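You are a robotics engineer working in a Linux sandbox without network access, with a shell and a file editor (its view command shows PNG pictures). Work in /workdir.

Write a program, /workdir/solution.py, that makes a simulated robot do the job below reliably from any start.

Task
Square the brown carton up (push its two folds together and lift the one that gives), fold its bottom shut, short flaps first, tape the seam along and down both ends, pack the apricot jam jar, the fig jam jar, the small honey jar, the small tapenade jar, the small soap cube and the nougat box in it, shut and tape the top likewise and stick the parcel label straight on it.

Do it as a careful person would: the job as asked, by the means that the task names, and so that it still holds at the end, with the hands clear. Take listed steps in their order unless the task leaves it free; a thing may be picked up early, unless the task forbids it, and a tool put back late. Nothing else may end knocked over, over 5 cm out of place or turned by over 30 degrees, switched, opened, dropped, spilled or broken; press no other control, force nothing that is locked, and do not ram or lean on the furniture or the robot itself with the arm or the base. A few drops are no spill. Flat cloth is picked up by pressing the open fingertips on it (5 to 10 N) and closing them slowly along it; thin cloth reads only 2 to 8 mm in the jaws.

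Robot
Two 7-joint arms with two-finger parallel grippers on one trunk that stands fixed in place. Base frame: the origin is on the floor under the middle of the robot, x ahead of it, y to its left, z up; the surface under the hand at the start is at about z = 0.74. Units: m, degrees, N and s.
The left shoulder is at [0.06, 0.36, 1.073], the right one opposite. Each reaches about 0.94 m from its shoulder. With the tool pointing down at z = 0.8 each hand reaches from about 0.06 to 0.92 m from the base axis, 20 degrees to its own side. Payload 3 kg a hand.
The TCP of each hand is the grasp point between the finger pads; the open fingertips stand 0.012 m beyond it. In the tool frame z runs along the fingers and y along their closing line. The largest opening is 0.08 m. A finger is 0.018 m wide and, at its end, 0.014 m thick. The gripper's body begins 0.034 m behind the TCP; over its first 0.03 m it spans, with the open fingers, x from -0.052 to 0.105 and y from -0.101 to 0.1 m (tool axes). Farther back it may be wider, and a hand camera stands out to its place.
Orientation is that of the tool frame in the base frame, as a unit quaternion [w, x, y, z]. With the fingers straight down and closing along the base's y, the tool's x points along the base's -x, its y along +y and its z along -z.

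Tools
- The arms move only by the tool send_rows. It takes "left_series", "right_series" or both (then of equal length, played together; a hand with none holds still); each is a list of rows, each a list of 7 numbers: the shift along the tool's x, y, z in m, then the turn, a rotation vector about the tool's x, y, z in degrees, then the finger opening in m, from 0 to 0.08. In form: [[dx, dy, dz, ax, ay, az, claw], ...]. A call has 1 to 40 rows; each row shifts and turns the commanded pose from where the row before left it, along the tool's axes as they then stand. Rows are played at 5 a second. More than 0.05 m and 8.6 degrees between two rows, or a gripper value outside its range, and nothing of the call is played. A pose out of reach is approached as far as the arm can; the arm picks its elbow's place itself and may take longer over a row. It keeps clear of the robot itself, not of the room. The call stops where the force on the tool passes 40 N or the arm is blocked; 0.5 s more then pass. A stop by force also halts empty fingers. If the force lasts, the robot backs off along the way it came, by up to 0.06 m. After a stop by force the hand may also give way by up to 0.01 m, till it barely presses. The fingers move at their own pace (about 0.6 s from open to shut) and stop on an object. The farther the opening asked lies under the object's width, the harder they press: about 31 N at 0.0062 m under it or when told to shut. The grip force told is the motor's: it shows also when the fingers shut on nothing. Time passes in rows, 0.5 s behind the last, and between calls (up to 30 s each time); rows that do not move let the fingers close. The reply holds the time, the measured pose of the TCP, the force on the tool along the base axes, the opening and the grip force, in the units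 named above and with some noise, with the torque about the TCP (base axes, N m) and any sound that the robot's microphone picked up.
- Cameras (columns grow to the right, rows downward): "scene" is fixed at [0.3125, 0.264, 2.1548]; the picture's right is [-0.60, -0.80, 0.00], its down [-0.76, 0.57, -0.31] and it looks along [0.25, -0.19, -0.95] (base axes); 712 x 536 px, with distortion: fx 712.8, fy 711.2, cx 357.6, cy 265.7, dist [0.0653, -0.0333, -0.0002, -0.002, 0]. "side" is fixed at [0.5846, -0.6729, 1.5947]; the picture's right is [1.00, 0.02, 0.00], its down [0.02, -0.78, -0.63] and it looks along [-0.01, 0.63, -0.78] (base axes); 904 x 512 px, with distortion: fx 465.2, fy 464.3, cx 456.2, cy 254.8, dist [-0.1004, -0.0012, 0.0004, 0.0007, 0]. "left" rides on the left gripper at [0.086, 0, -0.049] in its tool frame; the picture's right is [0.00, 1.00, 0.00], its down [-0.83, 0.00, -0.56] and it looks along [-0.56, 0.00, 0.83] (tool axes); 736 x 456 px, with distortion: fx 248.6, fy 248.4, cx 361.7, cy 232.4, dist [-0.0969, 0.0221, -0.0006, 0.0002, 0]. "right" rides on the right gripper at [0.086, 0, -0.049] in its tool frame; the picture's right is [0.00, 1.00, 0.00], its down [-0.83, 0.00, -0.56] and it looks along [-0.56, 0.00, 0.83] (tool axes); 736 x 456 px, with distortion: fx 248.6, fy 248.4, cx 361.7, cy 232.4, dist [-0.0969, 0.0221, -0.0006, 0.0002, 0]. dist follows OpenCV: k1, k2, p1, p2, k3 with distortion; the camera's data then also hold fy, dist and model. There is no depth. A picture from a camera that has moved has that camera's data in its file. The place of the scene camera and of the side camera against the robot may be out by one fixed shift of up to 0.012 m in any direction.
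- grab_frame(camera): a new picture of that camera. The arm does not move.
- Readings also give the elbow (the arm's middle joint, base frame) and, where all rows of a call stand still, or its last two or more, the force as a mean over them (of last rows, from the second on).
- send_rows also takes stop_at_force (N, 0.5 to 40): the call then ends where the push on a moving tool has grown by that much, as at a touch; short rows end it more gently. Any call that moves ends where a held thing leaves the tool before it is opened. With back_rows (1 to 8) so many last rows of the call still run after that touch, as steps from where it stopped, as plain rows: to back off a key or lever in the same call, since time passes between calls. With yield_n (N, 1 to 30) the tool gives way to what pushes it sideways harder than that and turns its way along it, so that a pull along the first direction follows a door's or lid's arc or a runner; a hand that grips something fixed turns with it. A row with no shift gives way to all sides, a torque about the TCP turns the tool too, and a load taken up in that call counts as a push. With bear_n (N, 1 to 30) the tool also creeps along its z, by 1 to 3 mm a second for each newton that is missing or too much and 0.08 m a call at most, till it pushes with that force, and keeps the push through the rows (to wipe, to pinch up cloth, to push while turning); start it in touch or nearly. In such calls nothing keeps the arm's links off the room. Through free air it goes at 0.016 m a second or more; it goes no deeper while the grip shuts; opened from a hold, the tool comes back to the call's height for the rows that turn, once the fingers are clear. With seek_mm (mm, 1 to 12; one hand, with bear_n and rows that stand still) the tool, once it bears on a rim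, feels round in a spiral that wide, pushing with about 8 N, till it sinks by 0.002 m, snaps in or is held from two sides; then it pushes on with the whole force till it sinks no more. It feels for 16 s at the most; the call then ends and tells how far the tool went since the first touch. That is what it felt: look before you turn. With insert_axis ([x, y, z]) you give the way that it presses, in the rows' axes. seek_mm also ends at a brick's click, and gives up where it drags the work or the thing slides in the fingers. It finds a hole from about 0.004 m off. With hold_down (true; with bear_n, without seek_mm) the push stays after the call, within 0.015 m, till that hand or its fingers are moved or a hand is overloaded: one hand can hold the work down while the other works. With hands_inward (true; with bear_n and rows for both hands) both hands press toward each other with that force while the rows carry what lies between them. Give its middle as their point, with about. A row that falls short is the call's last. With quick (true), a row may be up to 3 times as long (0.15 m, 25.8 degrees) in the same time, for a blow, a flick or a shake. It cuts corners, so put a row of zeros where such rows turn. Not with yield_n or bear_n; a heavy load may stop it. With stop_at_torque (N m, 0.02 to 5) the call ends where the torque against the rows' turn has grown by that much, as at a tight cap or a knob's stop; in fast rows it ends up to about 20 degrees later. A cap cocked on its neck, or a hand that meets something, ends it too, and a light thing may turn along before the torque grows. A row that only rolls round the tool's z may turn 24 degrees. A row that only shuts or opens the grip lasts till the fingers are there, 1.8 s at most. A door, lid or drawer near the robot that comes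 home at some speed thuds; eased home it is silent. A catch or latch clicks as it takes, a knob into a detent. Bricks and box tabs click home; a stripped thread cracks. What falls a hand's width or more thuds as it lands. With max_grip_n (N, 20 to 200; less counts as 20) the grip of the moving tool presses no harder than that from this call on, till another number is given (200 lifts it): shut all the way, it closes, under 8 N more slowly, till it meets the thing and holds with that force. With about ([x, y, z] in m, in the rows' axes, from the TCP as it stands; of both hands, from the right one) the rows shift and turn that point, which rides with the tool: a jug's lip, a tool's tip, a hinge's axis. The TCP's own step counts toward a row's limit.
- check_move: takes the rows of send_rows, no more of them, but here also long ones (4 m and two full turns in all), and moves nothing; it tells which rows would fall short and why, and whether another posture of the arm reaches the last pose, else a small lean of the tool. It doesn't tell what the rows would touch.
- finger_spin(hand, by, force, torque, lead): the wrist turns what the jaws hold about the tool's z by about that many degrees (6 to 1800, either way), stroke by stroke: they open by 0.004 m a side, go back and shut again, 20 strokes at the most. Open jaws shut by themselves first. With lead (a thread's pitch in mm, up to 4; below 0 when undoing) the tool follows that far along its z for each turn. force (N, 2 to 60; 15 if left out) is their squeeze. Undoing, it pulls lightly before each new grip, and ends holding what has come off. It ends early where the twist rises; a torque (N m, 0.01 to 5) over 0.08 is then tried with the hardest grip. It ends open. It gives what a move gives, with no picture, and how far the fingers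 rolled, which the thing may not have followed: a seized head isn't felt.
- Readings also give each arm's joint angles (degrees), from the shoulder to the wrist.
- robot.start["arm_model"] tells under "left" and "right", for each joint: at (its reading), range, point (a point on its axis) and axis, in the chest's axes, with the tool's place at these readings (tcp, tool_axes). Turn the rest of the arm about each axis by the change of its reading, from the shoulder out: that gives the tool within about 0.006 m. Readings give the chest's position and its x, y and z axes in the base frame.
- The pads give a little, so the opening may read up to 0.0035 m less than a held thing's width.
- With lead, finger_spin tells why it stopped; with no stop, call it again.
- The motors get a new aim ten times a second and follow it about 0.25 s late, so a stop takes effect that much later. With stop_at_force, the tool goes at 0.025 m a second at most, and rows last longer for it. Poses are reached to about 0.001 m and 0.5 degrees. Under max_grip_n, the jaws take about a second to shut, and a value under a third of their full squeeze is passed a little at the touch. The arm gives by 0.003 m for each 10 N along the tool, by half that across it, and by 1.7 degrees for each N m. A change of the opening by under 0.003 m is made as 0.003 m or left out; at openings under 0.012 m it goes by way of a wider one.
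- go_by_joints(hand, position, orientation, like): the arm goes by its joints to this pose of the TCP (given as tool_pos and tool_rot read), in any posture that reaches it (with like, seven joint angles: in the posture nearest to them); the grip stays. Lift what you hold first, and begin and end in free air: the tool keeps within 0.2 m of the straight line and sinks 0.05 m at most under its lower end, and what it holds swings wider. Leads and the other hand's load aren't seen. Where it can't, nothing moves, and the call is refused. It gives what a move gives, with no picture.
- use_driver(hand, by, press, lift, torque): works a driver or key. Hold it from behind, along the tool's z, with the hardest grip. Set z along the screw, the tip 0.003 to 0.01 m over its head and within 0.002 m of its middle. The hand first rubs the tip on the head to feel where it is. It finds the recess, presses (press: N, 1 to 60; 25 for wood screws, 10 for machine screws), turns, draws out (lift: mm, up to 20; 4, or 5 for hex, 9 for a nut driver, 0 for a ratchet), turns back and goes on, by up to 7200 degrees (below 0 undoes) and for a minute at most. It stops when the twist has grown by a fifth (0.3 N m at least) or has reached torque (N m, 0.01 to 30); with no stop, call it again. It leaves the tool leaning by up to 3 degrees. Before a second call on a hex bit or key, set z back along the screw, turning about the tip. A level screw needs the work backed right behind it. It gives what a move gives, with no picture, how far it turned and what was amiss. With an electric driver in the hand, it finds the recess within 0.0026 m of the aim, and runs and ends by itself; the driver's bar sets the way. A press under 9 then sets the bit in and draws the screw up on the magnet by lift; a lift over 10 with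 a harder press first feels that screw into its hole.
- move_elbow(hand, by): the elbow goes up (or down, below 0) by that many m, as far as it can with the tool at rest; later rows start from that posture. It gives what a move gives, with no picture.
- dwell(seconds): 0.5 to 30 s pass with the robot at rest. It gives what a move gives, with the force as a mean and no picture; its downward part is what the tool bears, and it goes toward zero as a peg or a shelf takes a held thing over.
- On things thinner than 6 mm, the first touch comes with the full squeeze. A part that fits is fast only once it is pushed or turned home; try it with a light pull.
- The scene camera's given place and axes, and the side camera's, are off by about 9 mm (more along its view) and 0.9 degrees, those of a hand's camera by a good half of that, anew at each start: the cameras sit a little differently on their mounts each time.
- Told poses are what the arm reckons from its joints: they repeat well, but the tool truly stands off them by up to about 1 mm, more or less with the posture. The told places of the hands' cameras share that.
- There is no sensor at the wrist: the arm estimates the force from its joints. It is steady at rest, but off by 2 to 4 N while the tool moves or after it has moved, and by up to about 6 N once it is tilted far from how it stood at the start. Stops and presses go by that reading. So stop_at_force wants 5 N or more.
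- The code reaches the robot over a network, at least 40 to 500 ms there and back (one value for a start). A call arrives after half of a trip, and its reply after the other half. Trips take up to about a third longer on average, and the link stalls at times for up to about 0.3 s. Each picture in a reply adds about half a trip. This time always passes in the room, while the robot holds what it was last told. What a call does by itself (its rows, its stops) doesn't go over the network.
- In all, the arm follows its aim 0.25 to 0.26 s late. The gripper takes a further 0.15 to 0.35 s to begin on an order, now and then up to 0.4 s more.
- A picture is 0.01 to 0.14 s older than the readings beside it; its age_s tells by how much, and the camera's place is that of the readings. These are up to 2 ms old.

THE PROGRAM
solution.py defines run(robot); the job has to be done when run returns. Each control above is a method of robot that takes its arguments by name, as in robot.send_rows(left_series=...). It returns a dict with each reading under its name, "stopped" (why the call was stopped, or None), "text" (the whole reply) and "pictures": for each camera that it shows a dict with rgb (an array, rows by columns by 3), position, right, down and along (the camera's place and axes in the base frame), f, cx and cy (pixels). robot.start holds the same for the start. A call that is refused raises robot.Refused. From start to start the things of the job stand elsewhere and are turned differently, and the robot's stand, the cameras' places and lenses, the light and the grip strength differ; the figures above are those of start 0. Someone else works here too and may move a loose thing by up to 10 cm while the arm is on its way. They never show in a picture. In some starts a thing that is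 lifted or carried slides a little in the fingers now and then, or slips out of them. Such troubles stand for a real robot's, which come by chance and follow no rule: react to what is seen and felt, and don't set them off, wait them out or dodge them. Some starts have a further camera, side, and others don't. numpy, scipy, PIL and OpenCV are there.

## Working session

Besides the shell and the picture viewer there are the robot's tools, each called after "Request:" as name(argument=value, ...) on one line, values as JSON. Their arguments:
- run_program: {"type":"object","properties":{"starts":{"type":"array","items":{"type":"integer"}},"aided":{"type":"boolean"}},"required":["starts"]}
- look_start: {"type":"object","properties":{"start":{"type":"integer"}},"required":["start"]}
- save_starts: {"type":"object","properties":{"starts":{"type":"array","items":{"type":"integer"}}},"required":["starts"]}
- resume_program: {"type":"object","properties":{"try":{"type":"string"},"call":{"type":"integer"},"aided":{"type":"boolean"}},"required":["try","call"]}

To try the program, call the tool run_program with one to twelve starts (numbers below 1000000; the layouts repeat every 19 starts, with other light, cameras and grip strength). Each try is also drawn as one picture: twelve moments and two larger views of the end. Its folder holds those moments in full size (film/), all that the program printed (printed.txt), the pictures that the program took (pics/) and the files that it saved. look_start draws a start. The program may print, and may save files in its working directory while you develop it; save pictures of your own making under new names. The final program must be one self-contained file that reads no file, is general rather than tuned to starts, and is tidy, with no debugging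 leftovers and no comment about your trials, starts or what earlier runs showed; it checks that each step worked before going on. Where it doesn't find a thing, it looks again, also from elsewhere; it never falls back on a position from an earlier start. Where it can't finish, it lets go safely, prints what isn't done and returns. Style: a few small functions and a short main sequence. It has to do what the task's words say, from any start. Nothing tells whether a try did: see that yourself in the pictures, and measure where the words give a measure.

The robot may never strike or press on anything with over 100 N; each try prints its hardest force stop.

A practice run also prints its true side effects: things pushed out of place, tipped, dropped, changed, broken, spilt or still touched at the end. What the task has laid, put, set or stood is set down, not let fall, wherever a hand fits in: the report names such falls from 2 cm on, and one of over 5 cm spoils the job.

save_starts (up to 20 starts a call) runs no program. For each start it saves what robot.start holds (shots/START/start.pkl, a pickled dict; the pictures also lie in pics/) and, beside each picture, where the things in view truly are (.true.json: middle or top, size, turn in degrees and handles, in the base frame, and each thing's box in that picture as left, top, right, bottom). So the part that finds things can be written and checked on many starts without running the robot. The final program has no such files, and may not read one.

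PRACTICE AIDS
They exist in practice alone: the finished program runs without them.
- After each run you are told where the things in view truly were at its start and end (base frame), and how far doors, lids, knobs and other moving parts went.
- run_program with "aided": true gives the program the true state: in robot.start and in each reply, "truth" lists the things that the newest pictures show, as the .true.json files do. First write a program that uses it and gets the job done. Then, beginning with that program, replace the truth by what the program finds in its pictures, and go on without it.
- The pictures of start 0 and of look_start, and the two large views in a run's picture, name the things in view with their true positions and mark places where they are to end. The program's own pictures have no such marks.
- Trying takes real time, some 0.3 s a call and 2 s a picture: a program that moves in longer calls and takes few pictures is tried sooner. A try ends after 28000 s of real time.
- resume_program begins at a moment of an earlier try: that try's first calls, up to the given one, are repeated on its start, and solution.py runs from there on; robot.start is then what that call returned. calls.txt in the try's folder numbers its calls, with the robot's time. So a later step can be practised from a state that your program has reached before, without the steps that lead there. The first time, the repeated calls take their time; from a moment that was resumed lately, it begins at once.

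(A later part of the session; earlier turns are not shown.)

Request:
run_program(starts=[219,95,99,101,102,106], aided=true)

```text
start 219: the program ran to its end; ended at 454 s after 134 calls; force stops 0; side effects: none; picture: runs/075_start219/film.png
truly, at the start (base frame, m): brown carton middle [0.607, 0.088, 0.741], turned -99.0 degrees; apricot jam jar middle [0.74, 0.41, 0.774], turned -137.0 degrees; brown carton inside top [0.566, 0.094, 0.813], turned -99.0 degrees; fig jam jar middle [0.68, 0.355, 0.774], turned -137.0 degrees; small honey jar middle [0.798, 0.348, 0.774], turned -137.0 degrees; small tapenade jar middle [0.737, 0.292, 0.774], turned -137.0 degrees; small soap cube middle [0.683, 0.473, 0.767], turned -137.0 degrees; nougat box middle [0.622, 0.417, 0.765], turned -137.0 degrees; parcel label middle [0.636, -0.415, 0.815], turned -82.0 degrees; brown carton back top flap middle [0.667, -0.064, 0.75], turned to 0.0 degrees (shut 90.0, open 0.0); brown carton right top flap middle [0.659, -0.093, 0.744], turned to -0.0 degrees (shut 90.0, open 0.0); brown carton back wall middle [0.585, -0.051, 0.75], turned to 178.0 degrees (shut 90.0, open 0.0); goods tray middle [0.71, 0.383, 0.748], turned -137.0 degrees; brown carton front top flap middle [0.689, 0.074, 0.741], turned to 0.0 degrees (shut 90.0, open 0.0); brown carton left top flap middle [0.69, 0.105, 0.747], turned to 0.0 degrees (shut 90.0, open 0.0); green tape gun middle [0.609, -0.227, 0.769], turned -9.0 degrees
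truly, at the end (base frame, m): brown carton middle [0.607, 0.088, 0.741], turned -99.0 degrees; apricot jam jar middle [0.74, 0.41, 0.774], turned -137.0 degrees; brown carton inside top [0.565, 0.094, 0.813], turned -99.0 degrees; fig jam jar middle [0.68, 0.355, 0.774], turned -137.0 degrees; small honey jar middle [0.798, 0.348, 0.774], turned -137.0 degrees; small tapenade jar middle [0.737, 0.292, 0.774], turned -137.0 degrees; small soap cube middle [0.683, 0.473, 0.767], turned -137.0 degrees; nougat box middle [0.622, 0.417, 0.765], turned -137.0 degrees; parcel label middle [0.636, -0.415, 0.815], turned -82.0 degrees; green tape gun middle [0.625, -0.23, 0.769], turned -4.0 degrees; brown carton right wall middle [0.58, -0.08, 0.744], turned to 2.0 degrees (shut 90.0, open 0.0); brown carton right top flap middle [0.659, -0.093, 0.744], turned to 0.1 degrees (shut 90.0, open 0.0); label feeder middle [0.662, -0.411, 0.777], turned -82.0 degrees; brown carton back wall middle [0.585, -0.05, 0.75], turned to 178.0 degrees (shut 90.0, open 0.0); brown carton back top flap middle [0.667, -0.064, 0.75], turned to 0.3 degrees (shut 90.0, open 0.0); brown carton right bottom flap middle [0.502, -0.068, 0.744], turned to 0.4 degrees (shut 90.0, open 0.0)
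truly, parts that move: brown carton back top flap turns from 90 (shut) to 0 (open) degrees: 0 at the start, 0 to 0.4 on the way, 0.3 at the end; brown carton right top flap turns from 90 (shut) to 0 (open) degrees: -0 at the start, -0 to 0.1 on the way, 0.1 at the end; brown carton back wall turns from 90 (shut) to 0 (open) degrees: 178 at the start, 178 to 178 on the way, 178 at the end; brown carton front top flap turns from 90 (shut) to 0 (open) degrees: 0 at the start, 0 to 0 on the way, -0 at the end; brown carton left top flap turns from 90 (shut) to 0 (open) degrees: 0 at the start, 0 to 0 on the way, 0 at the end; brown carton left bottom flap turns from 90 (shut) to 0 (open) degrees: 0 at the start, 0 to 0 on the way, 0 at the end; brown carton front bottom flap turns from 90 (shut) to 0 (open) degrees: 0 at the start, 0 to 0.1 on the way, 0.1 at the end; brown carton left wall turns from 90 (shut) to 0 (open) degrees: 2 at the start, 2 to 2 on the way, 2 at the end

start 95: the program ran to its end; ended at 249 s after 106 calls; force stops 0; side effects: none; picture: runs/075_start95/film.png
truly, at the start (base frame, m): brown carton middle [0.552, 0.057, 0.741], turned -55.0 degrees; apricot jam jar middle [0.734, 0.365, 0.774], turned -134.0 degrees; brown carton inside top [0.517, 0.033, 0.813], turned -55.0 degrees; fig jam jar middle [0.677, 0.305, 0.774], turned -134.0 degrees; small honey jar middle [0.795, 0.306, 0.774], turned -134.0 degrees; small tapenade jar middle [0.739, 0.247, 0.774], turned -134.0 degrees; small soap cube middle [0.672, 0.423, 0.767], turned -134.0 degrees; nougat box middle [0.616, 0.364, 0.765], turned -134.0 degrees; parcel label middle [0.621, -0.453, 0.815], turned -99.0 degrees; brown carton left bottom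 flap middle [0.469, 0.036, 0.747], turned to 0.0 degrees (shut 90.0, open 0.0); brown carton front bottom flap middle [0.484, 0.009, 0.741], turned to 0.0 degrees (shut 90.0, open 0.0); brown carton back bottom flap middle [0.564, -0.105, 0.75], turned to 0.0 degrees (shut 90.0, open 0.0); brown carton left wall middle [0.534, 0.082, 0.747], turned to 2.0 degrees (shut 90.0, open 0.0); brown carton back wall middle [0.632, -0.057, 0.75], turned to 178.0 degrees (shut 90.0, open 0.0); brown carton left top flap middle [0.599, 0.127, 0.747], turned to 0.0 degrees (shut 90.0, open 0.0); brown carton front top flap middle [0.619, 0.105, 0.741], turned to 0.0 degrees (shut 90.0, open 0.0)
truly, at the end (base frame, m): brown carton middle [0.552, 0.057, 0.741], turned -55.0 degrees; apricot jam jar middle [0.734, 0.365, 0.774], turned -134.0 degrees; brown carton inside top [0.517, 0.033, 0.813], turned -55.0 degrees; fig jam jar middle [0.677, 0.305, 0.774], turned -134.0 degrees; small honey jar middle [0.795, 0.306, 0.774], turned -134.0 degrees; small tapenade jar middle [0.739, 0.247, 0.774], turned -134.0 degrees; small soap cube middle [0.672, 0.423, 0.767], turned -134.0 degrees; nougat box middle [0.616, 0.364, 0.765], turned -134.0 degrees; parcel label middle [0.621, -0.453, 0.815], turned -99.0 degrees; green tape gun middle [0.668, -0.239, 0.827], turned -154.0 degrees; label feeder middle [0.646, -0.458, 0.777], turned -99.0 degrees; brown carton back bottom flap middle [0.564, -0.105, 0.75], turned to 0.0 degrees (shut 90.0, open 0.0); carton leaflet middle [0.928, -0.216, 0.873], turned -100.0 degrees; brown carton back wall middle [0.632, -0.057, 0.75], turned to 178.0 degrees (shut 90.0, open 0.0); brown carton back top flap middle [0.7, -0.01, 0.75], turned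 to 0.0 degrees (shut 90.0, open 0.0)
truly, parts that move: brown carton left bottom flap turns from 90 (shut) to 0 (open) degrees: 0 at the start, 0 to 0 on the way, 0 at the end; brown carton front bottom flap turns from 90 (shut) to 0 (open) degrees: 0 at the start, 0 to 0 on the way, 0 at the end; brown carton back bottom flap turns from 90 (shut) to 0 (open) degrees: 0 at the start, 0 to 0 on the way, 0 at the end; brown carton left wall turns from 90 (shut) to 0 (open) degrees: 2 at the start, 2 to 2 on the way, 2 at the end; brown carton back wall turns from 90 (shut) to 0 (open) degrees: 178 at the start, 178 to 178 on the way, 178 at the end; brown carton left top flap turns from 90 (shut) to 0 (open) degrees: 0 at the start, 0 to 0 on the way, 0 at the end; brown carton front top flap turns from 90 (shut) to 0 (open) degrees: 0 at the start, 0 to 0 on the way, 0 at the end; brown carton right bottom flap turns from 90 (shut) to 0 (open) degrees: -0 at the start, -0 to -0 on the way, -0 at the end

start 99: the program ran to its end; ended at 207 s after 94 calls; force stops 0; side effects: none; picture: runs/075_start99/film.png
truly, at the start (base frame, m): brown carton middle [0.647, 0.027, 0.741], turned -119.0 degrees; apricot jam jar middle [0.744, 0.284, 0.774], turned 93.0 degrees; brown carton inside top [0.61, 0.047, 0.813], turned -119.0 degrees; fig jam jar middle [0.74, 0.366, 0.774], turned 93.0 degrees; small honey jar middle [0.66, 0.279, 0.774], turned 93.0 degrees; small tapenade jar middle [0.655, 0.361, 0.774], turned 93.0 degrees; small soap cube middle [0.829, 0.288, 0.767], turned 93.0 degrees; nougat box middle [0.825, 0.37, 0.765], turned 93.0 degrees; parcel label middle [0.67, -0.513, 0.815], turned -89.0 degrees; brown carton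 back bottom flap middle [0.507, -0.056, 0.75], turned to 0.0 degrees (shut 90.0, open 0.0); brown carton right bottom flap middle [0.496, -0.084, 0.744], turned to -0.0 degrees (shut 90.0, open 0.0); brown carton back wall middle [0.58, -0.096, 0.75], turned to 178.0 degrees (shut 90.0, open 0.0); brown carton front bottom flap middle [0.574, 0.067, 0.741], turned to 0.0 degrees (shut 90.0, open 0.0); brown carton back top flap middle [0.653, -0.136, 0.75], turned to 0.0 degrees (shut 90.0, open 0.0); brown carton left bottom flap middle [0.592, 0.092, 0.747], turned to 0.0 degrees (shut 90.0, open 0.0); brown carton left wall middle [0.661, 0.053, 0.747], turned to 2.0 degrees (shut 90.0, open 0.0)
truly, at the end (base frame, m): apricot jam jar middle [0.744, 0.284, 0.774], turned 93.0 degrees; brown carton inside top [0.61, 0.047, 0.813], turned -119.0 degrees; fig jam jar middle [0.74, 0.366, 0.774], turned 93.0 degrees; small honey jar middle [0.66, 0.279, 0.774], turned 93.0 degrees; small tapenade jar middle [0.655, 0.361, 0.774], turned 93.0 degrees; small soap cube middle [0.829, 0.288, 0.767], turned 93.0 degrees; nougat box middle [0.825, 0.37, 0.765], turned 93.0 degrees; parcel label middle [0.67, -0.513, 0.815], turned -89.0 degrees; green tape gun middle [0.669, -0.288, 0.827], turned -153.0 degrees; label feeder middle [0.696, -0.513, 0.777], turned -89.0 degrees; brown carton back top flap middle [0.653, -0.136, 0.75], turned to 0.0 degrees (shut 90.0, open 0.0); brown carton right wall middle [0.566, -0.122, 0.744], turned to 2.0 degrees (shut 90.0, open 0.0); brown carton back wall middle [0.58, -0.096, 0.75], turned to 178.0 degrees (shut 90.0, open 0.0); carton leaflet middle [0.972, -0.288, 0.873], turned -98.0 degrees; brown carton right bottom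 flap middle [0.496, -0.084, 0.744], turned to -0.0 degrees (shut 90.0, open 0.0); brown carton back bottom flap middle [0.507, -0.056, 0.75], turned to 0.0 degrees (shut 90.0, open 0.0)
truly, parts that move: brown carton back bottom flap turns from 90 (shut) to 0 (open) degrees: 0 at the start, 0 to 0 on the way, 0 at the end; brown carton right bottom flap turns from 90 (shut) to 0 (open) degrees: -0 at the start, -0 to -0 on the way, -0 at the end; brown carton back wall turns from 90 (shut) to 0 (open) degrees: 178 at the start, 178 to 178 on the way, 178 at the end; brown carton front bottom flap turns from 90 (shut) to 0 (open) degrees: 0 at the start, 0 to 0 on the way, 0 at the end; brown carton back top flap turns from 90 (shut) to 0 (open) degrees: 0 at the start, 0 to 0 on the way, 0 at the end; brown carton left bottom flap turns from 90 (shut) to 0 (open) degrees: 0 at the start, 0 to 0 on the way, 0 at the end; brown carton left wall turns from 90 (shut) to 0 (open) degrees: 2 at the start, 2 to 2 on the way, 2 at the end; brown carton right wall turns from 90 (shut) to 0 (open) degrees: 2 at the start, 2 to 2 on the way, 2 at the end

start 101: the program ran to its end; ended at 532 s after 162 calls; force stops 0; side effects: none; picture: runs/075_start101/film.png
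truly, at the start (base frame, m): brown carton middle [0.562, -0.103, 0.741], turned -71.0 degrees; apricot jam jar middle [0.667, 0.182, 0.774], turned 12.0 degrees; brown carton inside top [0.523, -0.117, 0.813], turned -71.0 degrees; fig jam jar middle [0.747, 0.199, 0.774], turned 12.0 degrees; small honey jar middle [0.649, 0.265, 0.774], turned 12.0 degrees; small tapenade jar middle [0.729, 0.282, 0.774], turned 12.0 degrees; small soap cube middle [0.685, 0.099, 0.767], turned 12.0 degrees; nougat box middle [0.765, 0.116, 0.765], turned 12.0 degrees; parcel label middle [0.653, -0.568, 0.815], turned -73.0 degrees; brown carton back bottom flap middle [0.53, -0.262, 0.75], turned to 0.0 degrees (shut 90.0, open 0.0); brown carton right bottom flap middle [0.543, -0.29, 0.744], turned to -0.0 degrees (shut 90.0, open 0.0); brown carton back wall middle [0.608, -0.235, 0.75], turned to 178.0 degrees (shut 90.0, open 0.0); goods tray middle [0.707, 0.191, 0.748], turned 12.0 degrees; brown carton front bottom flap middle [0.484, -0.13, 0.741], turned to 0.0 degrees (shut 90.0, open 0.0); brown carton left bottom flap middle [0.477, -0.101, 0.747], turned to 0.0 degrees (shut 90.0, open 0.0); green tape gun middle [0.603, -0.398, 0.769], turned 1.0 degrees
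truly, at the end (base frame, m): brown carton middle [0.564, -0.091, 0.741], turned -74.0 degrees; apricot jam jar middle [0.667, 0.182, 0.774], turned 12.0 degrees; brown carton inside top [0.523, -0.102, 0.813], turned -74.0 degrees; fig jam jar middle [0.747, 0.199, 0.774], turned 12.0 degrees; small honey jar middle [0.649, 0.265, 0.774], turned 12.0 degrees; small tapenade jar middle [0.729, 0.282, 0.774], turned 12.0 degrees; small soap cube middle [0.685, 0.099, 0.767], turned 12.0 degrees; nougat box middle [0.765, 0.116, 0.765], turned 12.0 degrees; parcel label middle [0.653, -0.568, 0.815], turned -73.0 degrees; green tape gun middle [0.599, -0.399, 0.769], turned 4.0 degrees; brown carton right bottom flap middle [0.534, -0.276, 0.744], turned to 0.0 degrees (shut 90.0, open 0.0); brown carton back bottom flap middle [0.523, -0.248, 0.75], turned to 0.4 degrees (shut 90.0, open 0.0); brown carton right wall middle [0.611, -0.254, 0.744], turned to 2.0 degrees (shut 90.0, open 0.0); label feeder middle [0.678, -0.56, 0.777], turned -73.0 degrees; brown carton back wall middle [0.602, -0.225, 0.75], turned to 178.0 degrees (shut 90.0, open 0.0); brown carton back top flap middle [0.682, -0.202, 0.75], turned to 0.4 degrees (shut 90.0, open 0.0)
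truly, parts that move: brown carton back bottom flap turns from 90 (shut) to 0 (open) degrees: 0 at the start, 0 to 0.4 on the way, 0.4 at the end; brown carton right bottom flap turns from 90 (shut) to 0 (open) degrees: -0 at the start, -0 to 0.2 on the way, 0 at the end; brown carton back wall turns from 90 (shut) to 0 (open) degrees: 178 at the start, 178 to 178 on the way, 178 at the end; brown carton front bottom flap turns from 90 (shut) to 0 (open) degrees: 0 at the start, 0 to 0.4 on the way, 0.4 at the end; brown carton left bottom flap turns from 90 (shut) to 0 (open) degrees: 0 at the start, 0 to 0 on the way, 0 at the end; brown carton left wall turns from 90 (shut) to 0 (open) degrees: 2 at the start, 2 to 2 on the way, 2 at the end; brown carton back top flap turns from 90 (shut) to 0 (open) degrees: 0 at the start, 0 to 0.8 on the way, 0.4 at the end; brown carton front top flap turns from 90 (shut) to 0 (open) degrees: 0 at the start, 0 to 0.3 on the way, 0.2 at the end

start 102: the program ran to its end; ended at 238 s after 107 calls; force stops 0; side effects: none; picture: runs/075_start102/film.png
truly, at the start (base frame, m): brown carton middle [0.631, 0.037, 0.741], turned -103.0 degrees; apricot jam jar middle [0.714, 0.342, 0.774], turned -22.0 degrees; brown carton inside top [0.59, 0.047, 0.813], turned -103.0 degrees; fig jam jar middle [0.79, 0.312, 0.774], turned -22.0 degrees; small honey jar middle [0.746, 0.421, 0.774], turned -22.0 degrees; small tapenade jar middle [0.822, 0.39, 0.774], turned -22.0 degrees; small soap cube middle [0.682, 0.264, 0.767], turned -22.0 degrees; nougat box middle [0.758, 0.233, 0.765], turned -22.0 degrees; parcel label middle [0.714, -0.51, 0.815], turned -90.0 degrees; brown carton back wall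 middle [0.599, -0.099, 0.75], turned to 178.0 degrees (shut 90.0, open 0.0); brown carton right wall middle [0.592, -0.129, 0.744], turned to 2.0 degrees (shut 90.0, open 0.0); brown carton back bottom flap middle [0.518, -0.08, 0.75], turned to 0.0 degrees (shut 90.0, open 0.0); brown carton back top flap middle [0.679, -0.118, 0.75], turned to 0.0 degrees (shut 90.0, open 0.0); brown carton right bottom flap middle [0.514, -0.11, 0.744], turned to -0.0 degrees (shut 90.0, open 0.0); brown carton right top flap middle [0.669, -0.147, 0.744], turned to -0.0 degrees (shut 90.0, open 0.0); brown carton front bottom flap middle [0.55, 0.056, 0.741], turned to 0.0 degrees (shut 90.0, open 0.0)
truly, at the end (base frame, m): apricot jam jar middle [0.714, 0.342, 0.774], turned -22.0 degrees; brown carton inside top [0.59, 0.047, 0.813], turned -103.0 degrees; fig jam jar middle [0.79, 0.312, 0.774], turned -22.0 degrees; small honey jar middle [0.746, 0.421, 0.774], turned -22.0 degrees; small tapenade jar middle [0.822, 0.39, 0.774], turned -22.0 degrees; small soap cube middle [0.682, 0.264, 0.767], turned -22.0 degrees; nougat box middle [0.758, 0.233, 0.765], turned -22.0 degrees; parcel label middle [0.718, -0.525, 0.815], turned -102.0 degrees; green tape gun middle [0.68, -0.33, 0.827], turned -167.0 degrees; label feeder middle [0.743, -0.53, 0.777], turned -102.0 degrees; brown carton right top flap middle [0.669, -0.147, 0.744], turned to -0.0 degrees (shut 90.0, open 0.0); carton leaflet middle [0.95, -0.275, 0.873], turned -90.0 degrees; brown carton right wall middle [0.592, -0.129, 0.744], turned to 2.0 degrees (shut 90.0, open 0.0); brown carton back top flap middle [0.679, -0.118, 0.75], turned to 0.0 degrees (shut 90.0, open 0.0); brown carton back wall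 middle [0.599, -0.099, 0.75], turned to 178.0 degrees (shut 90.0, open 0.0); brown carton right bottom flap middle [0.514, -0.11, 0.744], turned to -0.0 degrees (shut 90.0, open 0.0)
truly, parts that move: brown carton back wall turns from 90 (shut) to 0 (open) degrees: 178 at the start, 178 to 178 on the way, 178 at the end; brown carton right wall turns from 90 (shut) to 0 (open) degrees: 2 at the start, 2 to 2 on the way, 2 at the end; brown carton back bottom flap turns from 90 (shut) to 0 (open) degrees: 0 at the start, 0 to 0 on the way, 0 at the end; brown carton back top flap turns from 90 (shut) to 0 (open) degrees: 0 at the start, 0 to 0 on the way, 0 at the end; brown carton right bottom flap turns from 90 (shut) to 0 (open) degrees: -0 at the start, -0 to -0 on the way, -0 at the end; brown carton right top flap turns from 90 (shut) to 0 (open) degrees: -0 at the start, -0 to -0 on the way, -0 at the end; brown carton front bottom flap turns from 90 (shut) to 0 (open) degrees: 0 at the start, 0 to 0 on the way, 0 at the end; brown carton left bottom flap turns from 90 (shut) to 0 (open) degrees: 0 at the start, 0 to 0 on the way, 0 at the end

start 106: the program ran to its end; ended at 218 s after 93 calls; force stops 0; side effects: none; picture: runs/075_start106/film.png
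truly, at the start (base frame, m): brown carton middle [0.611, 0.073, 0.741], turned -16.0 degrees; apricot jam jar middle [0.775, 0.374, 0.774], turned -108.0 degrees; brown carton inside top [0.599, 0.033, 0.813], turned -16.0 degrees; fig jam jar middle [0.75, 0.296, 0.774], turned -108.0 degrees; small honey jar middle [0.856, 0.348, 0.774], turned -108.0 degrees; small tapenade jar middle [0.831, 0.27, 0.774], turned -108.0 degrees; small soap cube middle [0.694, 0.4, 0.767], turned -108.0 degrees; nougat box middle [0.669, 0.321, 0.765], turned -108.0 degrees; parcel label middle [0.674, -0.517, 0.815], turned -78.0 degrees; green tape gun middle [0.648, -0.298, 0.769], turned 0.0 degrees; brown carton left bottom flap middle [0.56, 0.005, 0.747], turned to 0.0 degrees (shut 90.0, open 0.0); brown carton front bottom flap middle [0.588, -0.006, 0.741], turned to 0.0 degrees (shut 90.0, open 0.0); brown carton back bottom flap middle [0.723, -0.045, 0.75], turned to 0.0 degrees (shut 90.0, open 0.0); brown carton left top flap middle [0.604, 0.158, 0.747], turned to 0.0 degrees (shut 90.0, open 0.0); goods tray middle [0.763, 0.335, 0.748], turned -108.0 degrees; brown carton right bottom flap middle [0.753, -0.05, 0.744], turned to -0.0 degrees (shut 90.0, open 0.0)
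truly, at the end (base frame, m): brown carton middle [0.611, 0.073, 0.741], turned -16.0 degrees; apricot jam jar middle [0.775, 0.374, 0.774], turned -108.0 degrees; brown carton inside top [0.599, 0.033, 0.813], turned -16.0 degrees; fig jam jar middle [0.75, 0.296, 0.774], turned -108.0 degrees; small honey jar middle [0.856, 0.348, 0.774], turned -108.0 degrees; small tapenade jar middle [0.831, 0.27, 0.774], turned -108.0 degrees; small soap cube middle [0.694, 0.4, 0.767], turned -108.0 degrees; nougat box middle [0.669, 0.321, 0.765], turned -108.0 degrees; parcel label middle [0.674, -0.517, 0.815], turned -78.0 degrees; green tape gun middle [0.677, -0.276, 0.827], turned -165.0 degrees; label feeder middle [0.699, -0.511, 0.777], turned -78.0 degrees; carton leaflet middle [0.983, -0.21, 0.873], turned -77.0 degrees; brown carton back bottom flap middle [0.723, -0.045, 0.75], turned to 0.0 degrees (shut 90.0, open 0.0); brown carton right bottom flap middle [0.753, -0.05, 0.744], turned to -0.0 degrees (shut 90.0, open 0.0)
truly, parts that move: brown carton left bottom flap turns from 90 (shut) to 0 (open) degrees: 0 at the start, 0 to 0 on the way, 0 at the end; brown carton front bottom flap turns from 90 (shut) to 0 (open) degrees: 0 at the start, 0 to 0 on the way, 0 at the end; brown carton back bottom flap turns from 90 (shut) to 0 (open) degrees: 0 at the start, 0 to 0 on the way, 0 at the end; brown carton left top flap turns from 90 (shut) to 0 (open) degrees: 0 at the start, 0 to 0 on the way, 0 at the end; brown carton right bottom flap turns from 90 (shut) to 0 (open) degrees: -0 at the start, -0 to -0 on the way, -0 at the end; brown carton front top flap turns from 90 (shut) to 0 (open) degrees: 0 at the start, 0 to 0 on the way, 0 at the end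; brown carton left wall turns from 90 (shut) to 0 (open) degrees: 2 at the start, 2 to 2 on the way, 2 at the end; brown carton back top flap turns from 90 (shut) to 0 (open) degrees: 0 at the start, 0 to 0 on the way, 0 at the end
```

```bash
cd /workdir; ls; cat B; grep -h 'CASE\|LAID\|RESTORED\|Trouble\|FAILED\|felt\|gun seen\|topple\|find' runs/075_start*/log.txt | cut -c1-200 | head -150
```

```text
B
L
SN
T
V
__pycache__
base.py
chk.py
crop.py
e.py
e_full.py
e_jar.py
e_slide.py
edge.pkl
err.pkl
fake.py
gt.py
kin.py
lay.py
layouts.pkl
leaf.pkl
lib.py
m.png
mont.py
off.py
old
ortho.py
pics
pk.py
runs
shots
solution.py
solution_071.py
solution_073.py
sq.py
src
src_056
src_059
src_062
src_063
src_064
src_067
src_068
src_071
src_073
start0
t.py
t.txt
t1.py
t2.py
t_box.py
t_box2.py
t_cal.py
t_cal2.py
t_cal3.py
t_check.py
t_col.py
t_conf.py
t_e.py
t_e2.py
t_e3.py
t_far.py
t_find.py
t_flat.py
t_g.py
t_gun.py
t_gun2.py
t_gun3.py
t_gun4.py
t_gun5.py
t_gun6.py
t_h.py
t_hand.py
t_hand2.py
t_hand3.py
t_jar.py
t_jar2.py
t_jar3.py
t_jump.py
t_k.py
t_leaf.py
t_nose.py
t_o.py
t_pack.py
t_reach.py
t_rise.py
t_room.py
t_tab.py
t_tape.py
t_th.py
t_wall.py
t_x.py
tabs.py
v
vd.py
#!/bin/bash
# B: development build; B clean: final build
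if [ "$1" = clean ]; then cat src/[a-d]*.py | grep -v '#D$' > solution.py; python chk.py solution.py u; else cat src/*.py e.py > solution.py; python chk.py; fi
#23 find |r 620,-280,980 e 0,0,0 F 0,-1,-0 | th 2  in 523,-117,813 y-71
   > 24 find tape gun 606,-399,3 n0 true 603,-398,769 y1 t0 [0.85] 3s
#26 find |r 576,-399,980 e 0,-0,-0 F 1,0,0 | th 2  in 523,-117,813 y-71
   > 27 find tape gun 605,-398,2 n0 true 603,-398,769 y1 t0 [0.9] 3s
CASE off 37 0.098 true 603,-398,769 y1 t0
   > gun seen -183,-8,0 0.43515047
   > gun seen -171,-9,0 0.48470524
   > felt slip -23,0,0
LAID true 617,-396,769 y2 t0
#47 find |r 576,-399,980 e 0,-1,0 F -0,-1,1 | th 2  in 522,-115,813 y-71
   > 48 find tape gun 619,-396,3 n0 true 617,-396,769 y2 t0 [0.9] 3s
#59 find |r 590,-396,980 e 0,0,0 F 1,-1,2 | th 2  in 522,-115,813 y-71
   > 60 find tape gun 605,-397,3 n0 true 604,-398,769 y2 t0 [0.88] 3s
RESTORED true 604,-398,769 y2 t0
#61 find |r 576,-398,980 e 0,0,0 F 2,-2,-1 | th 2  in 522,-115,813 y-71
   > 62 find tape gun 606,-397,3 n0 true 604,-398,769 y2 t0 [0.91] 3s
CASE off 43 0.1665 true 604,-398,769 y2 t0
   > gun seen -178,-10,0 0.46535024
   > gun seen -166,-15,0 0.49628365
   > felt slip -29,0,0
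LAID true 616,-396,769 y3 t0
#83 find |r 575,-397,980 e -0,-0,0 F -1,-0,1 | th 2  in 522,-112,813 y-71
   > 84 find tape gun 618,-395,4 n0 true 616,-396,769 y3 t0 [0.91] 3s
#94 find |r 589,-395,981 e 1,0,1 F 0,-1,1 | th 2  in 522,-112,813 y-71
   > 95 find tape gun 606,-395,4 n0 true 603,-396,769 y3 t0 [0.9] 3s
RESTORED true 603,-396,769 y3 t0
#96 find |r 576,-396,980 e 0,1,-0 F 1,-2,-0 | th 2  in 522,-112,813 y-71
   > 97 find tape gun 605,-395,4 n0 true 603,-396,769 y3 t0 [0.91] 3s
CASE off 0 0.1665 true 603,-396,769 y3 t0
   > gun seen 56,0,0 0.69894516
   > gun seen 58,17,0 0.6947791
Trouble: a pose was out of reach
LAID true 638,-329,833 y-137 t98
#115 find |r 574,-396,981 e -1,-0,1 F 1,0,-1 | th 2  in 523,-108,816 y-73
#117 find |r 623,-330,981 e -0,0,1 F -2,-3,-3 | th 2  in 523,-108,816 y-73
#119 find |r 619,-281,980 e -1,-1,0 F 1,-2,0 | th 2  in 523,-108,816 y-73
#121 find |r 623,-338,981 e -1,-0,1 F -1,-0,-1 | th 2  in 523,-108,816 y-73
#123 find |r 619,-500,981 e -1,0,1 F -1,0,0 | th 2  in 523,-108,816 y-73
#125 find |r 572,-391,981 e -2,0,1 F 0,-2,0 | th 2  in 523,-108,816 y-73
#127 find |r 739,-351,981 e -1,-1,1 F -0,-1,-2 | th 2  in 523,-108,816 y-73
#129 find |r 739,-263,980 e -1,-2,-0 F -0,-3,0 | th 2  in 523,-108,816 y-73
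#131 find |r 489,-349,981 e -1,1,1 F 1,-1,-1 | th 2  in 523,-108,816 y-73
#133 find |r 625,-335,980 e -0,-0,0 F -2,-3,0 | th 2  in 523,-108,816 y-73
#135 find |r 620,-100,980 e 0,1,0 F 1,-2,-0 | th 2  in 523,-108,816 y-73
#137 find |r 586,86,979 e 1,1,-1 F 1,-3,-1 | th 2  in 523,-108,816 y-73
   > 138 find tape gun 653,-336,-133 n3 true 653,-331,789 y-135 t90 [0.32, 0.31, 0.47, 0.12, 0.11, 0.28, 0.27, 0.27] 159s
   > topple [(array([   0.643 ,   -0.3002, -144.0036]), np.float32(0.04767954), 1, -7, 0.049), (array([   0.6563,   -0.3422, -134.2263]), np.float32(0.06215661), -1, -20, 0.049), (array([   0.6799,   
#139 topple_gun |r 647,-351,938 e -1,0,1 F -1,-3,1 | th 2  in 523,-108,816 y-73
#140 topple_gun |r 646,-351,838 e -2,-0,1 F -0,-2,2 | th 2  in 523,-108,816 y-73
#141 topple_gun |r 582,-289,858 e -1,-1,0 F 2,-4,-1 | th 2  in 524,-105,816 y-74
#142 topple_gun |r 582,-288,999 e -1,-0,1 F -1,-3,-1 | th 2  in 524,-105,816 y-74
#144 find |r 622,-337,980 e -1,-1,0 F -0,-2,-2 | th 2  in 524,-105,816 y-74
#146 find |r 562,-271,980 e -2,-1,-0 F 1,-3,-1 | th 2  in 524,-105,816 y-74
   > 147 find tape gun 596,-272,-159 n0 true 594,-270,777 y-160 t2 [0.88, 0.9] 6s
#159 find |r 566,-273,980 e -0,-1,0 F -1,-1,0 | th 2  in 523,-102,813 y-74
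#161 find |r 571,-399,980 e 0,0,0 F 2,-0,-0 | th 2  in 523,-102,813 y-74
   > 162 find tape gun 601,-398,5 n0 true 599,-399,769 y4 t0 [0.88, 0.89] 6s
RESTORED true 599,-399,769 y4 t0
#23 find |r 620,-280,979 e -0,-0,-1 F -1,0,1 | th 2  in 590,47,813 y-103
   > 24 find tape gun 659,-353,2 n0 true 660,-355,769 y0 t0 [0.89] 3s
#26 find |r 629,-352,980 e -1,0,-0 F -1,1,0 | th 2  in 590,47,813 y-103
   > 27 find tape gun 660,-354,1 n0 true 660,-355,769 y0 t0 [0.89] 3s
CASE off 30 0.098 true 660,-355,769 y0 t0
   > gun seen 127,2,0 0.6058288
   > gun seen -135,4,0 0.62724924
   > felt slip -18,0,0
LAID true 672,-351,769 y1 t0
#48 find |r 631,-353,980 e 1,0,-0 F -1,-0,1 | th 2  in 590,47,813 y-103
   > 49 find tape gun 672,-350,2 n0 true 672,-351,769 y1 t0 [0.88] 3s
#59 find |r 642,-350,980 e -1,-0,0 F -1,-0,2 | th 2  in 590,47,813 y-103
   > 60 find tape gun 661,-351,2 n0 true 660,-353,769 y1 t0 [0.89] 3s
RESTORED true 660,-353,769 y1 t0
#61 find |r 630,-353,980 e -0,0,0 F -1,-1,1 | th 2  in 590,47,813 y-103
   > 62 find tape gun 660,-351,2 n0 true 660,-353,769 y1 t0 [0.89] 3s
CASE off 81 0.1665 true 660,-353,769 y1 t0
   > gun seen -131,-3,0 0.50118077
   > gun seen -143,12,0 0.53221995
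   > felt slip -70,0,0
LAID true 669,-351,769 y2 t0
#83 find |r 630,-351,980 e -0,0,-0 F 0,-0,2 | th 2  in 590,47,813 y-103
   > 84 find tape gun 670,-349,3 n0 true 669,-351,769 y2 t0 [0.89] 3s
RESTORED true 669,-351,769 y2 t0
   > 84 find tape gun 670,-349,3 n0 true 669,-351,769 y2 t0 [0.89] 3s
CASE off 0 0.1665 true 669,-351,769 y2 t0
   > gun seen 62,17,0 0.8538213
   > gun seen 33,42,0 0.789549
LAID true 680,-330,827 y-167 t90
FAILED a pose was out of reach
#23 find |r 620,-280,981 e -0,-1,1 F 1,1,-1 | th 2  in 599,33,813 y-16
   > 24 find tape gun 648,-299,0 n0 true 648,-298,769 y0 t0 [0.89] 3s
#26 find |r 617,-299,981 e -0,0,1 F 2,0,-0 |  in 599,33,813 y-16
   > 27 find tape gun 647,-299,0 n0 true 648,-298,769 y0 t0 [0.88] 3s
CASE off 27 0.098 true 648,-298,769 y0 t0
   > gun seen -150,29,0 0.5459751
   > gun seen -189,59,0 0.488882
   > felt slip -14,0,0
LAID true 657,-298,769 y0 t0
#48 find |r 617,-299,980 e -0,0,0 F -1,1,1 |  in 599,33,813 y-16
   > 49 find tape gun 656,-299,1 n0 true 657,-298,769 y0 t0 [0.89] 3s
RESTORED true 657,-298,769 y0 t0
   > 49 find tape gun 656,-299,1 n0 true 657,-298,769 y0 t0 [0.89] 3s
CASE off 69 0.1665 true 657,-298,769 y0 t0
   > gun seen -145,33,0 0.5415986
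   > gun seen -181,52,0 0.4578915
   > felt slip -57,0,0
LAID true 667,-297,769 y1 t0
#69 find |r 626,-299,980 e -0,-0,-0 F 0,0,0 |  in 599,33,813 y-16
   > 70 find tape gun 666,-297,2 n0 true 667,-297,769 y1 t0 [0.89] 3s
RESTORED true 667,-297,769 y1 t0
   > 70 find tape gun 666,-297,2 n0 true 667,-297,769 y1 t0 [0.89] 3s
CASE off 0 0.1665 true 667,-297,769 y1 t0
   > gun seen 41,22,0 0.76599455
   > gun seen 38,73,69 0.6952803
LAID true 677,-276,827 y-165 t90
FAILED a pose was out of reach
#23 find |r 620,-280,980 e 0,-0,0 F 0,2,-1 | th 2  in 566,94,813 y-99
   > 24 find tape gun 610,-228,-7 n0 true 609,-227,769 y-9 t0 [0.85] 3s
#26 find |r 580,-228,980 e 0,0,0 F 0,-1,-0 | th 2  in 566,94,813 y-99
   > 27 find tape gun 610,-227,-8 n0 true 609,-227,769 y-9 t0 [0.87] 3s
CASE off 37 0.098 true 609,-227,769 y-9 t0
   > gun seen 138,-13,0 0.63792723
   > gun seen -220,8,0 0.6216342
   > felt slip -24,0,0
LAID true 621,-227,769 y-7 t0
#47 find |r 580,-227,980 e -0,-0,-0 F 1,-0,-1 | th 2  in 566,94,813 y-99
   > 48 find tape gun 622,-227,-6 n0 true 621,-227,769 y-7 t0 [0.88] 3s
RESTORED true 621,-227,769 y-7 t0
   > 48 find tape gun 622,-227,-6 n0 true 621,-227,769 y-7 t0 [0.88] 3s
CASE off 72 0.1665 true 621,-227,769 y-7 t0
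   > gun seen -207,-14,0 0.55907387
   > gun seen -218,10,0 0.5567629
   > felt slip -62,0,0
LAID true 630,-227,769 y-6 t0
#68 find |r 590,-227,981 e -1,-1,1 F 0,-0,0 | th 2  in 566,94,813 y-99
   > 69 find tape gun 630,-227,-5 n0 true 630,-227,769 y-6 t0 [0.86] 3s
RESTORED true 630,-227,769 y-6 t0
   > 69 find tape gun 630,-227,-5 n0 true 630,-227,769 y-6 t0 [0.86] 3s
CASE off 0 0.1665 true 630,-227,769 y-6 t0
   > gun seen 52,-2,0 0.8172272
   > gun seen 29,12,0 0.79257077
Trouble: a pose was out of reach
LAID true 641,-182,827 y-119 t90
#87 find |r 600,-226,980 e -0,0,-0 F 0,0,-2 | th 2  in 565,94,813 y-99
#89 find |r 615,-175,980 e -0,-0,0 F -0,-0,-1 | th 2  in 565,94,813 y-99
#91 find |r 620,-280,981 e -0,-0,1 F 1,0,0 | th 2  in 565,94,813 y-99
#93 find |r 615,-176,980 e -1,-0,0 F 1,-1,-1 | th 2  in 565,94,813 y-99
#95 find |r 620,-500,981 e 0,-0,1 F 1,1,0 | th 2  in 565,94,813 y-99
#97 find |r 554,-327,980 e -0,-1,0 F 1,0,-2 | th 2  in 565,94,813 y-99
#99 find |r 740,-350,982 e -0,-0,2 F -1,-1,-1 |  in 565,94,813 y-99
#101 find |r 618,-239,980 e -0,-1,0 F 2,-0,-0 | th 2  in 565,94,813 y-99
```

```bash
cd /workdir; wc src/*.py solution_073.py; cat e_slide.py; ls runs | tail -20
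```

```text
   211   1014   8703 src/a_core.py
   281   2197  15555 src/b_eye.py
   620   4417  33700 src/c_box.py
   293   1630  14564 src/d_job.py
    86    614   5298 src/y_dev.py
  1377   9042  70765 solution_073.py
  2868  18914 148585 total
STATE=None
CALL0=0
def experiment(job, steps):
    arms=job.arms
    def tests():
        calibrate(arms); job.gun=find_gun(arms)[0]; arms.home('left')
        rng=np.random.default_rng(int(job.gun[0]*1e5)); line=float(np.clip(job.gun[1]+0.26,-0.08,0.045))
        for off,h in ((rng.uniform(0.018,0.04),ON_BOTTOM),(rng.uniform(0.04,0.085),ON_FLAPS),(0,ON_FLAPS)):
            job.box=Box(0.585,line,0,SHUT,h); job.gun=gun=find_gun(arms,job.gun)[0]
            print('CASE off %.0f'%(off*1e3),h,truly('green tape gun'))
            with arms.trying('right'):
                g,rot=on_handle(gun); grip_gun(arms,g+off*rot[:,0],rot); tp=Taping(arms,job.box); tp.slip[0]=-off
                arms.move({'right':tp.rising(gun)},0.02,5)
                tp.roll([(tp.END+0.03,tp.low,-10,-0.125),(tp.END+0.028,tp.low,-10)],0.02); tp.see_gun()
                if off:
                    tp.slip[0]=0; tp.roll([(-tp.END-0.05,tp.low+0.01,30,-0.13)],0.02)
                    tp.lay_back(gun)
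                else:
                    R=turn(Z,rng.uniform(0,50))@turn(Y,132)@turn(X,90)@down(); p=vec(0.55,gun[1]-0.01,TABLE+0.016)
                    arms.move({'right':tp.hand(p+0.03*Z,R)},0.02,5); arms.move({'right':tp.hand(p,R)},0.003,stop_at_force=6)
                    arms.grip('right',0.06); arms.shift('right',-0.08*R[:,2],step=0.01); arms.shift('right',0.1*Z)
            snap('laid','right','scene'); print('LAID',truly('green tape gun'))
            arms.home('right')
            try: job.restore_gun()
            except Failed as t: print('NOT RESTORED',t); return
            print('RESTORED',truly('green tape gun'))
    return [('tests',tests)]
072_start99
073_start131
073_start132
073_start133
073_start134
073_start135
073_start136
073_start137
073_start148
073_start167
073_start186
073_start203
073_start219
074_start219
075_start101
075_start102
075_start106
075_start219
075_start95
075_start99
```

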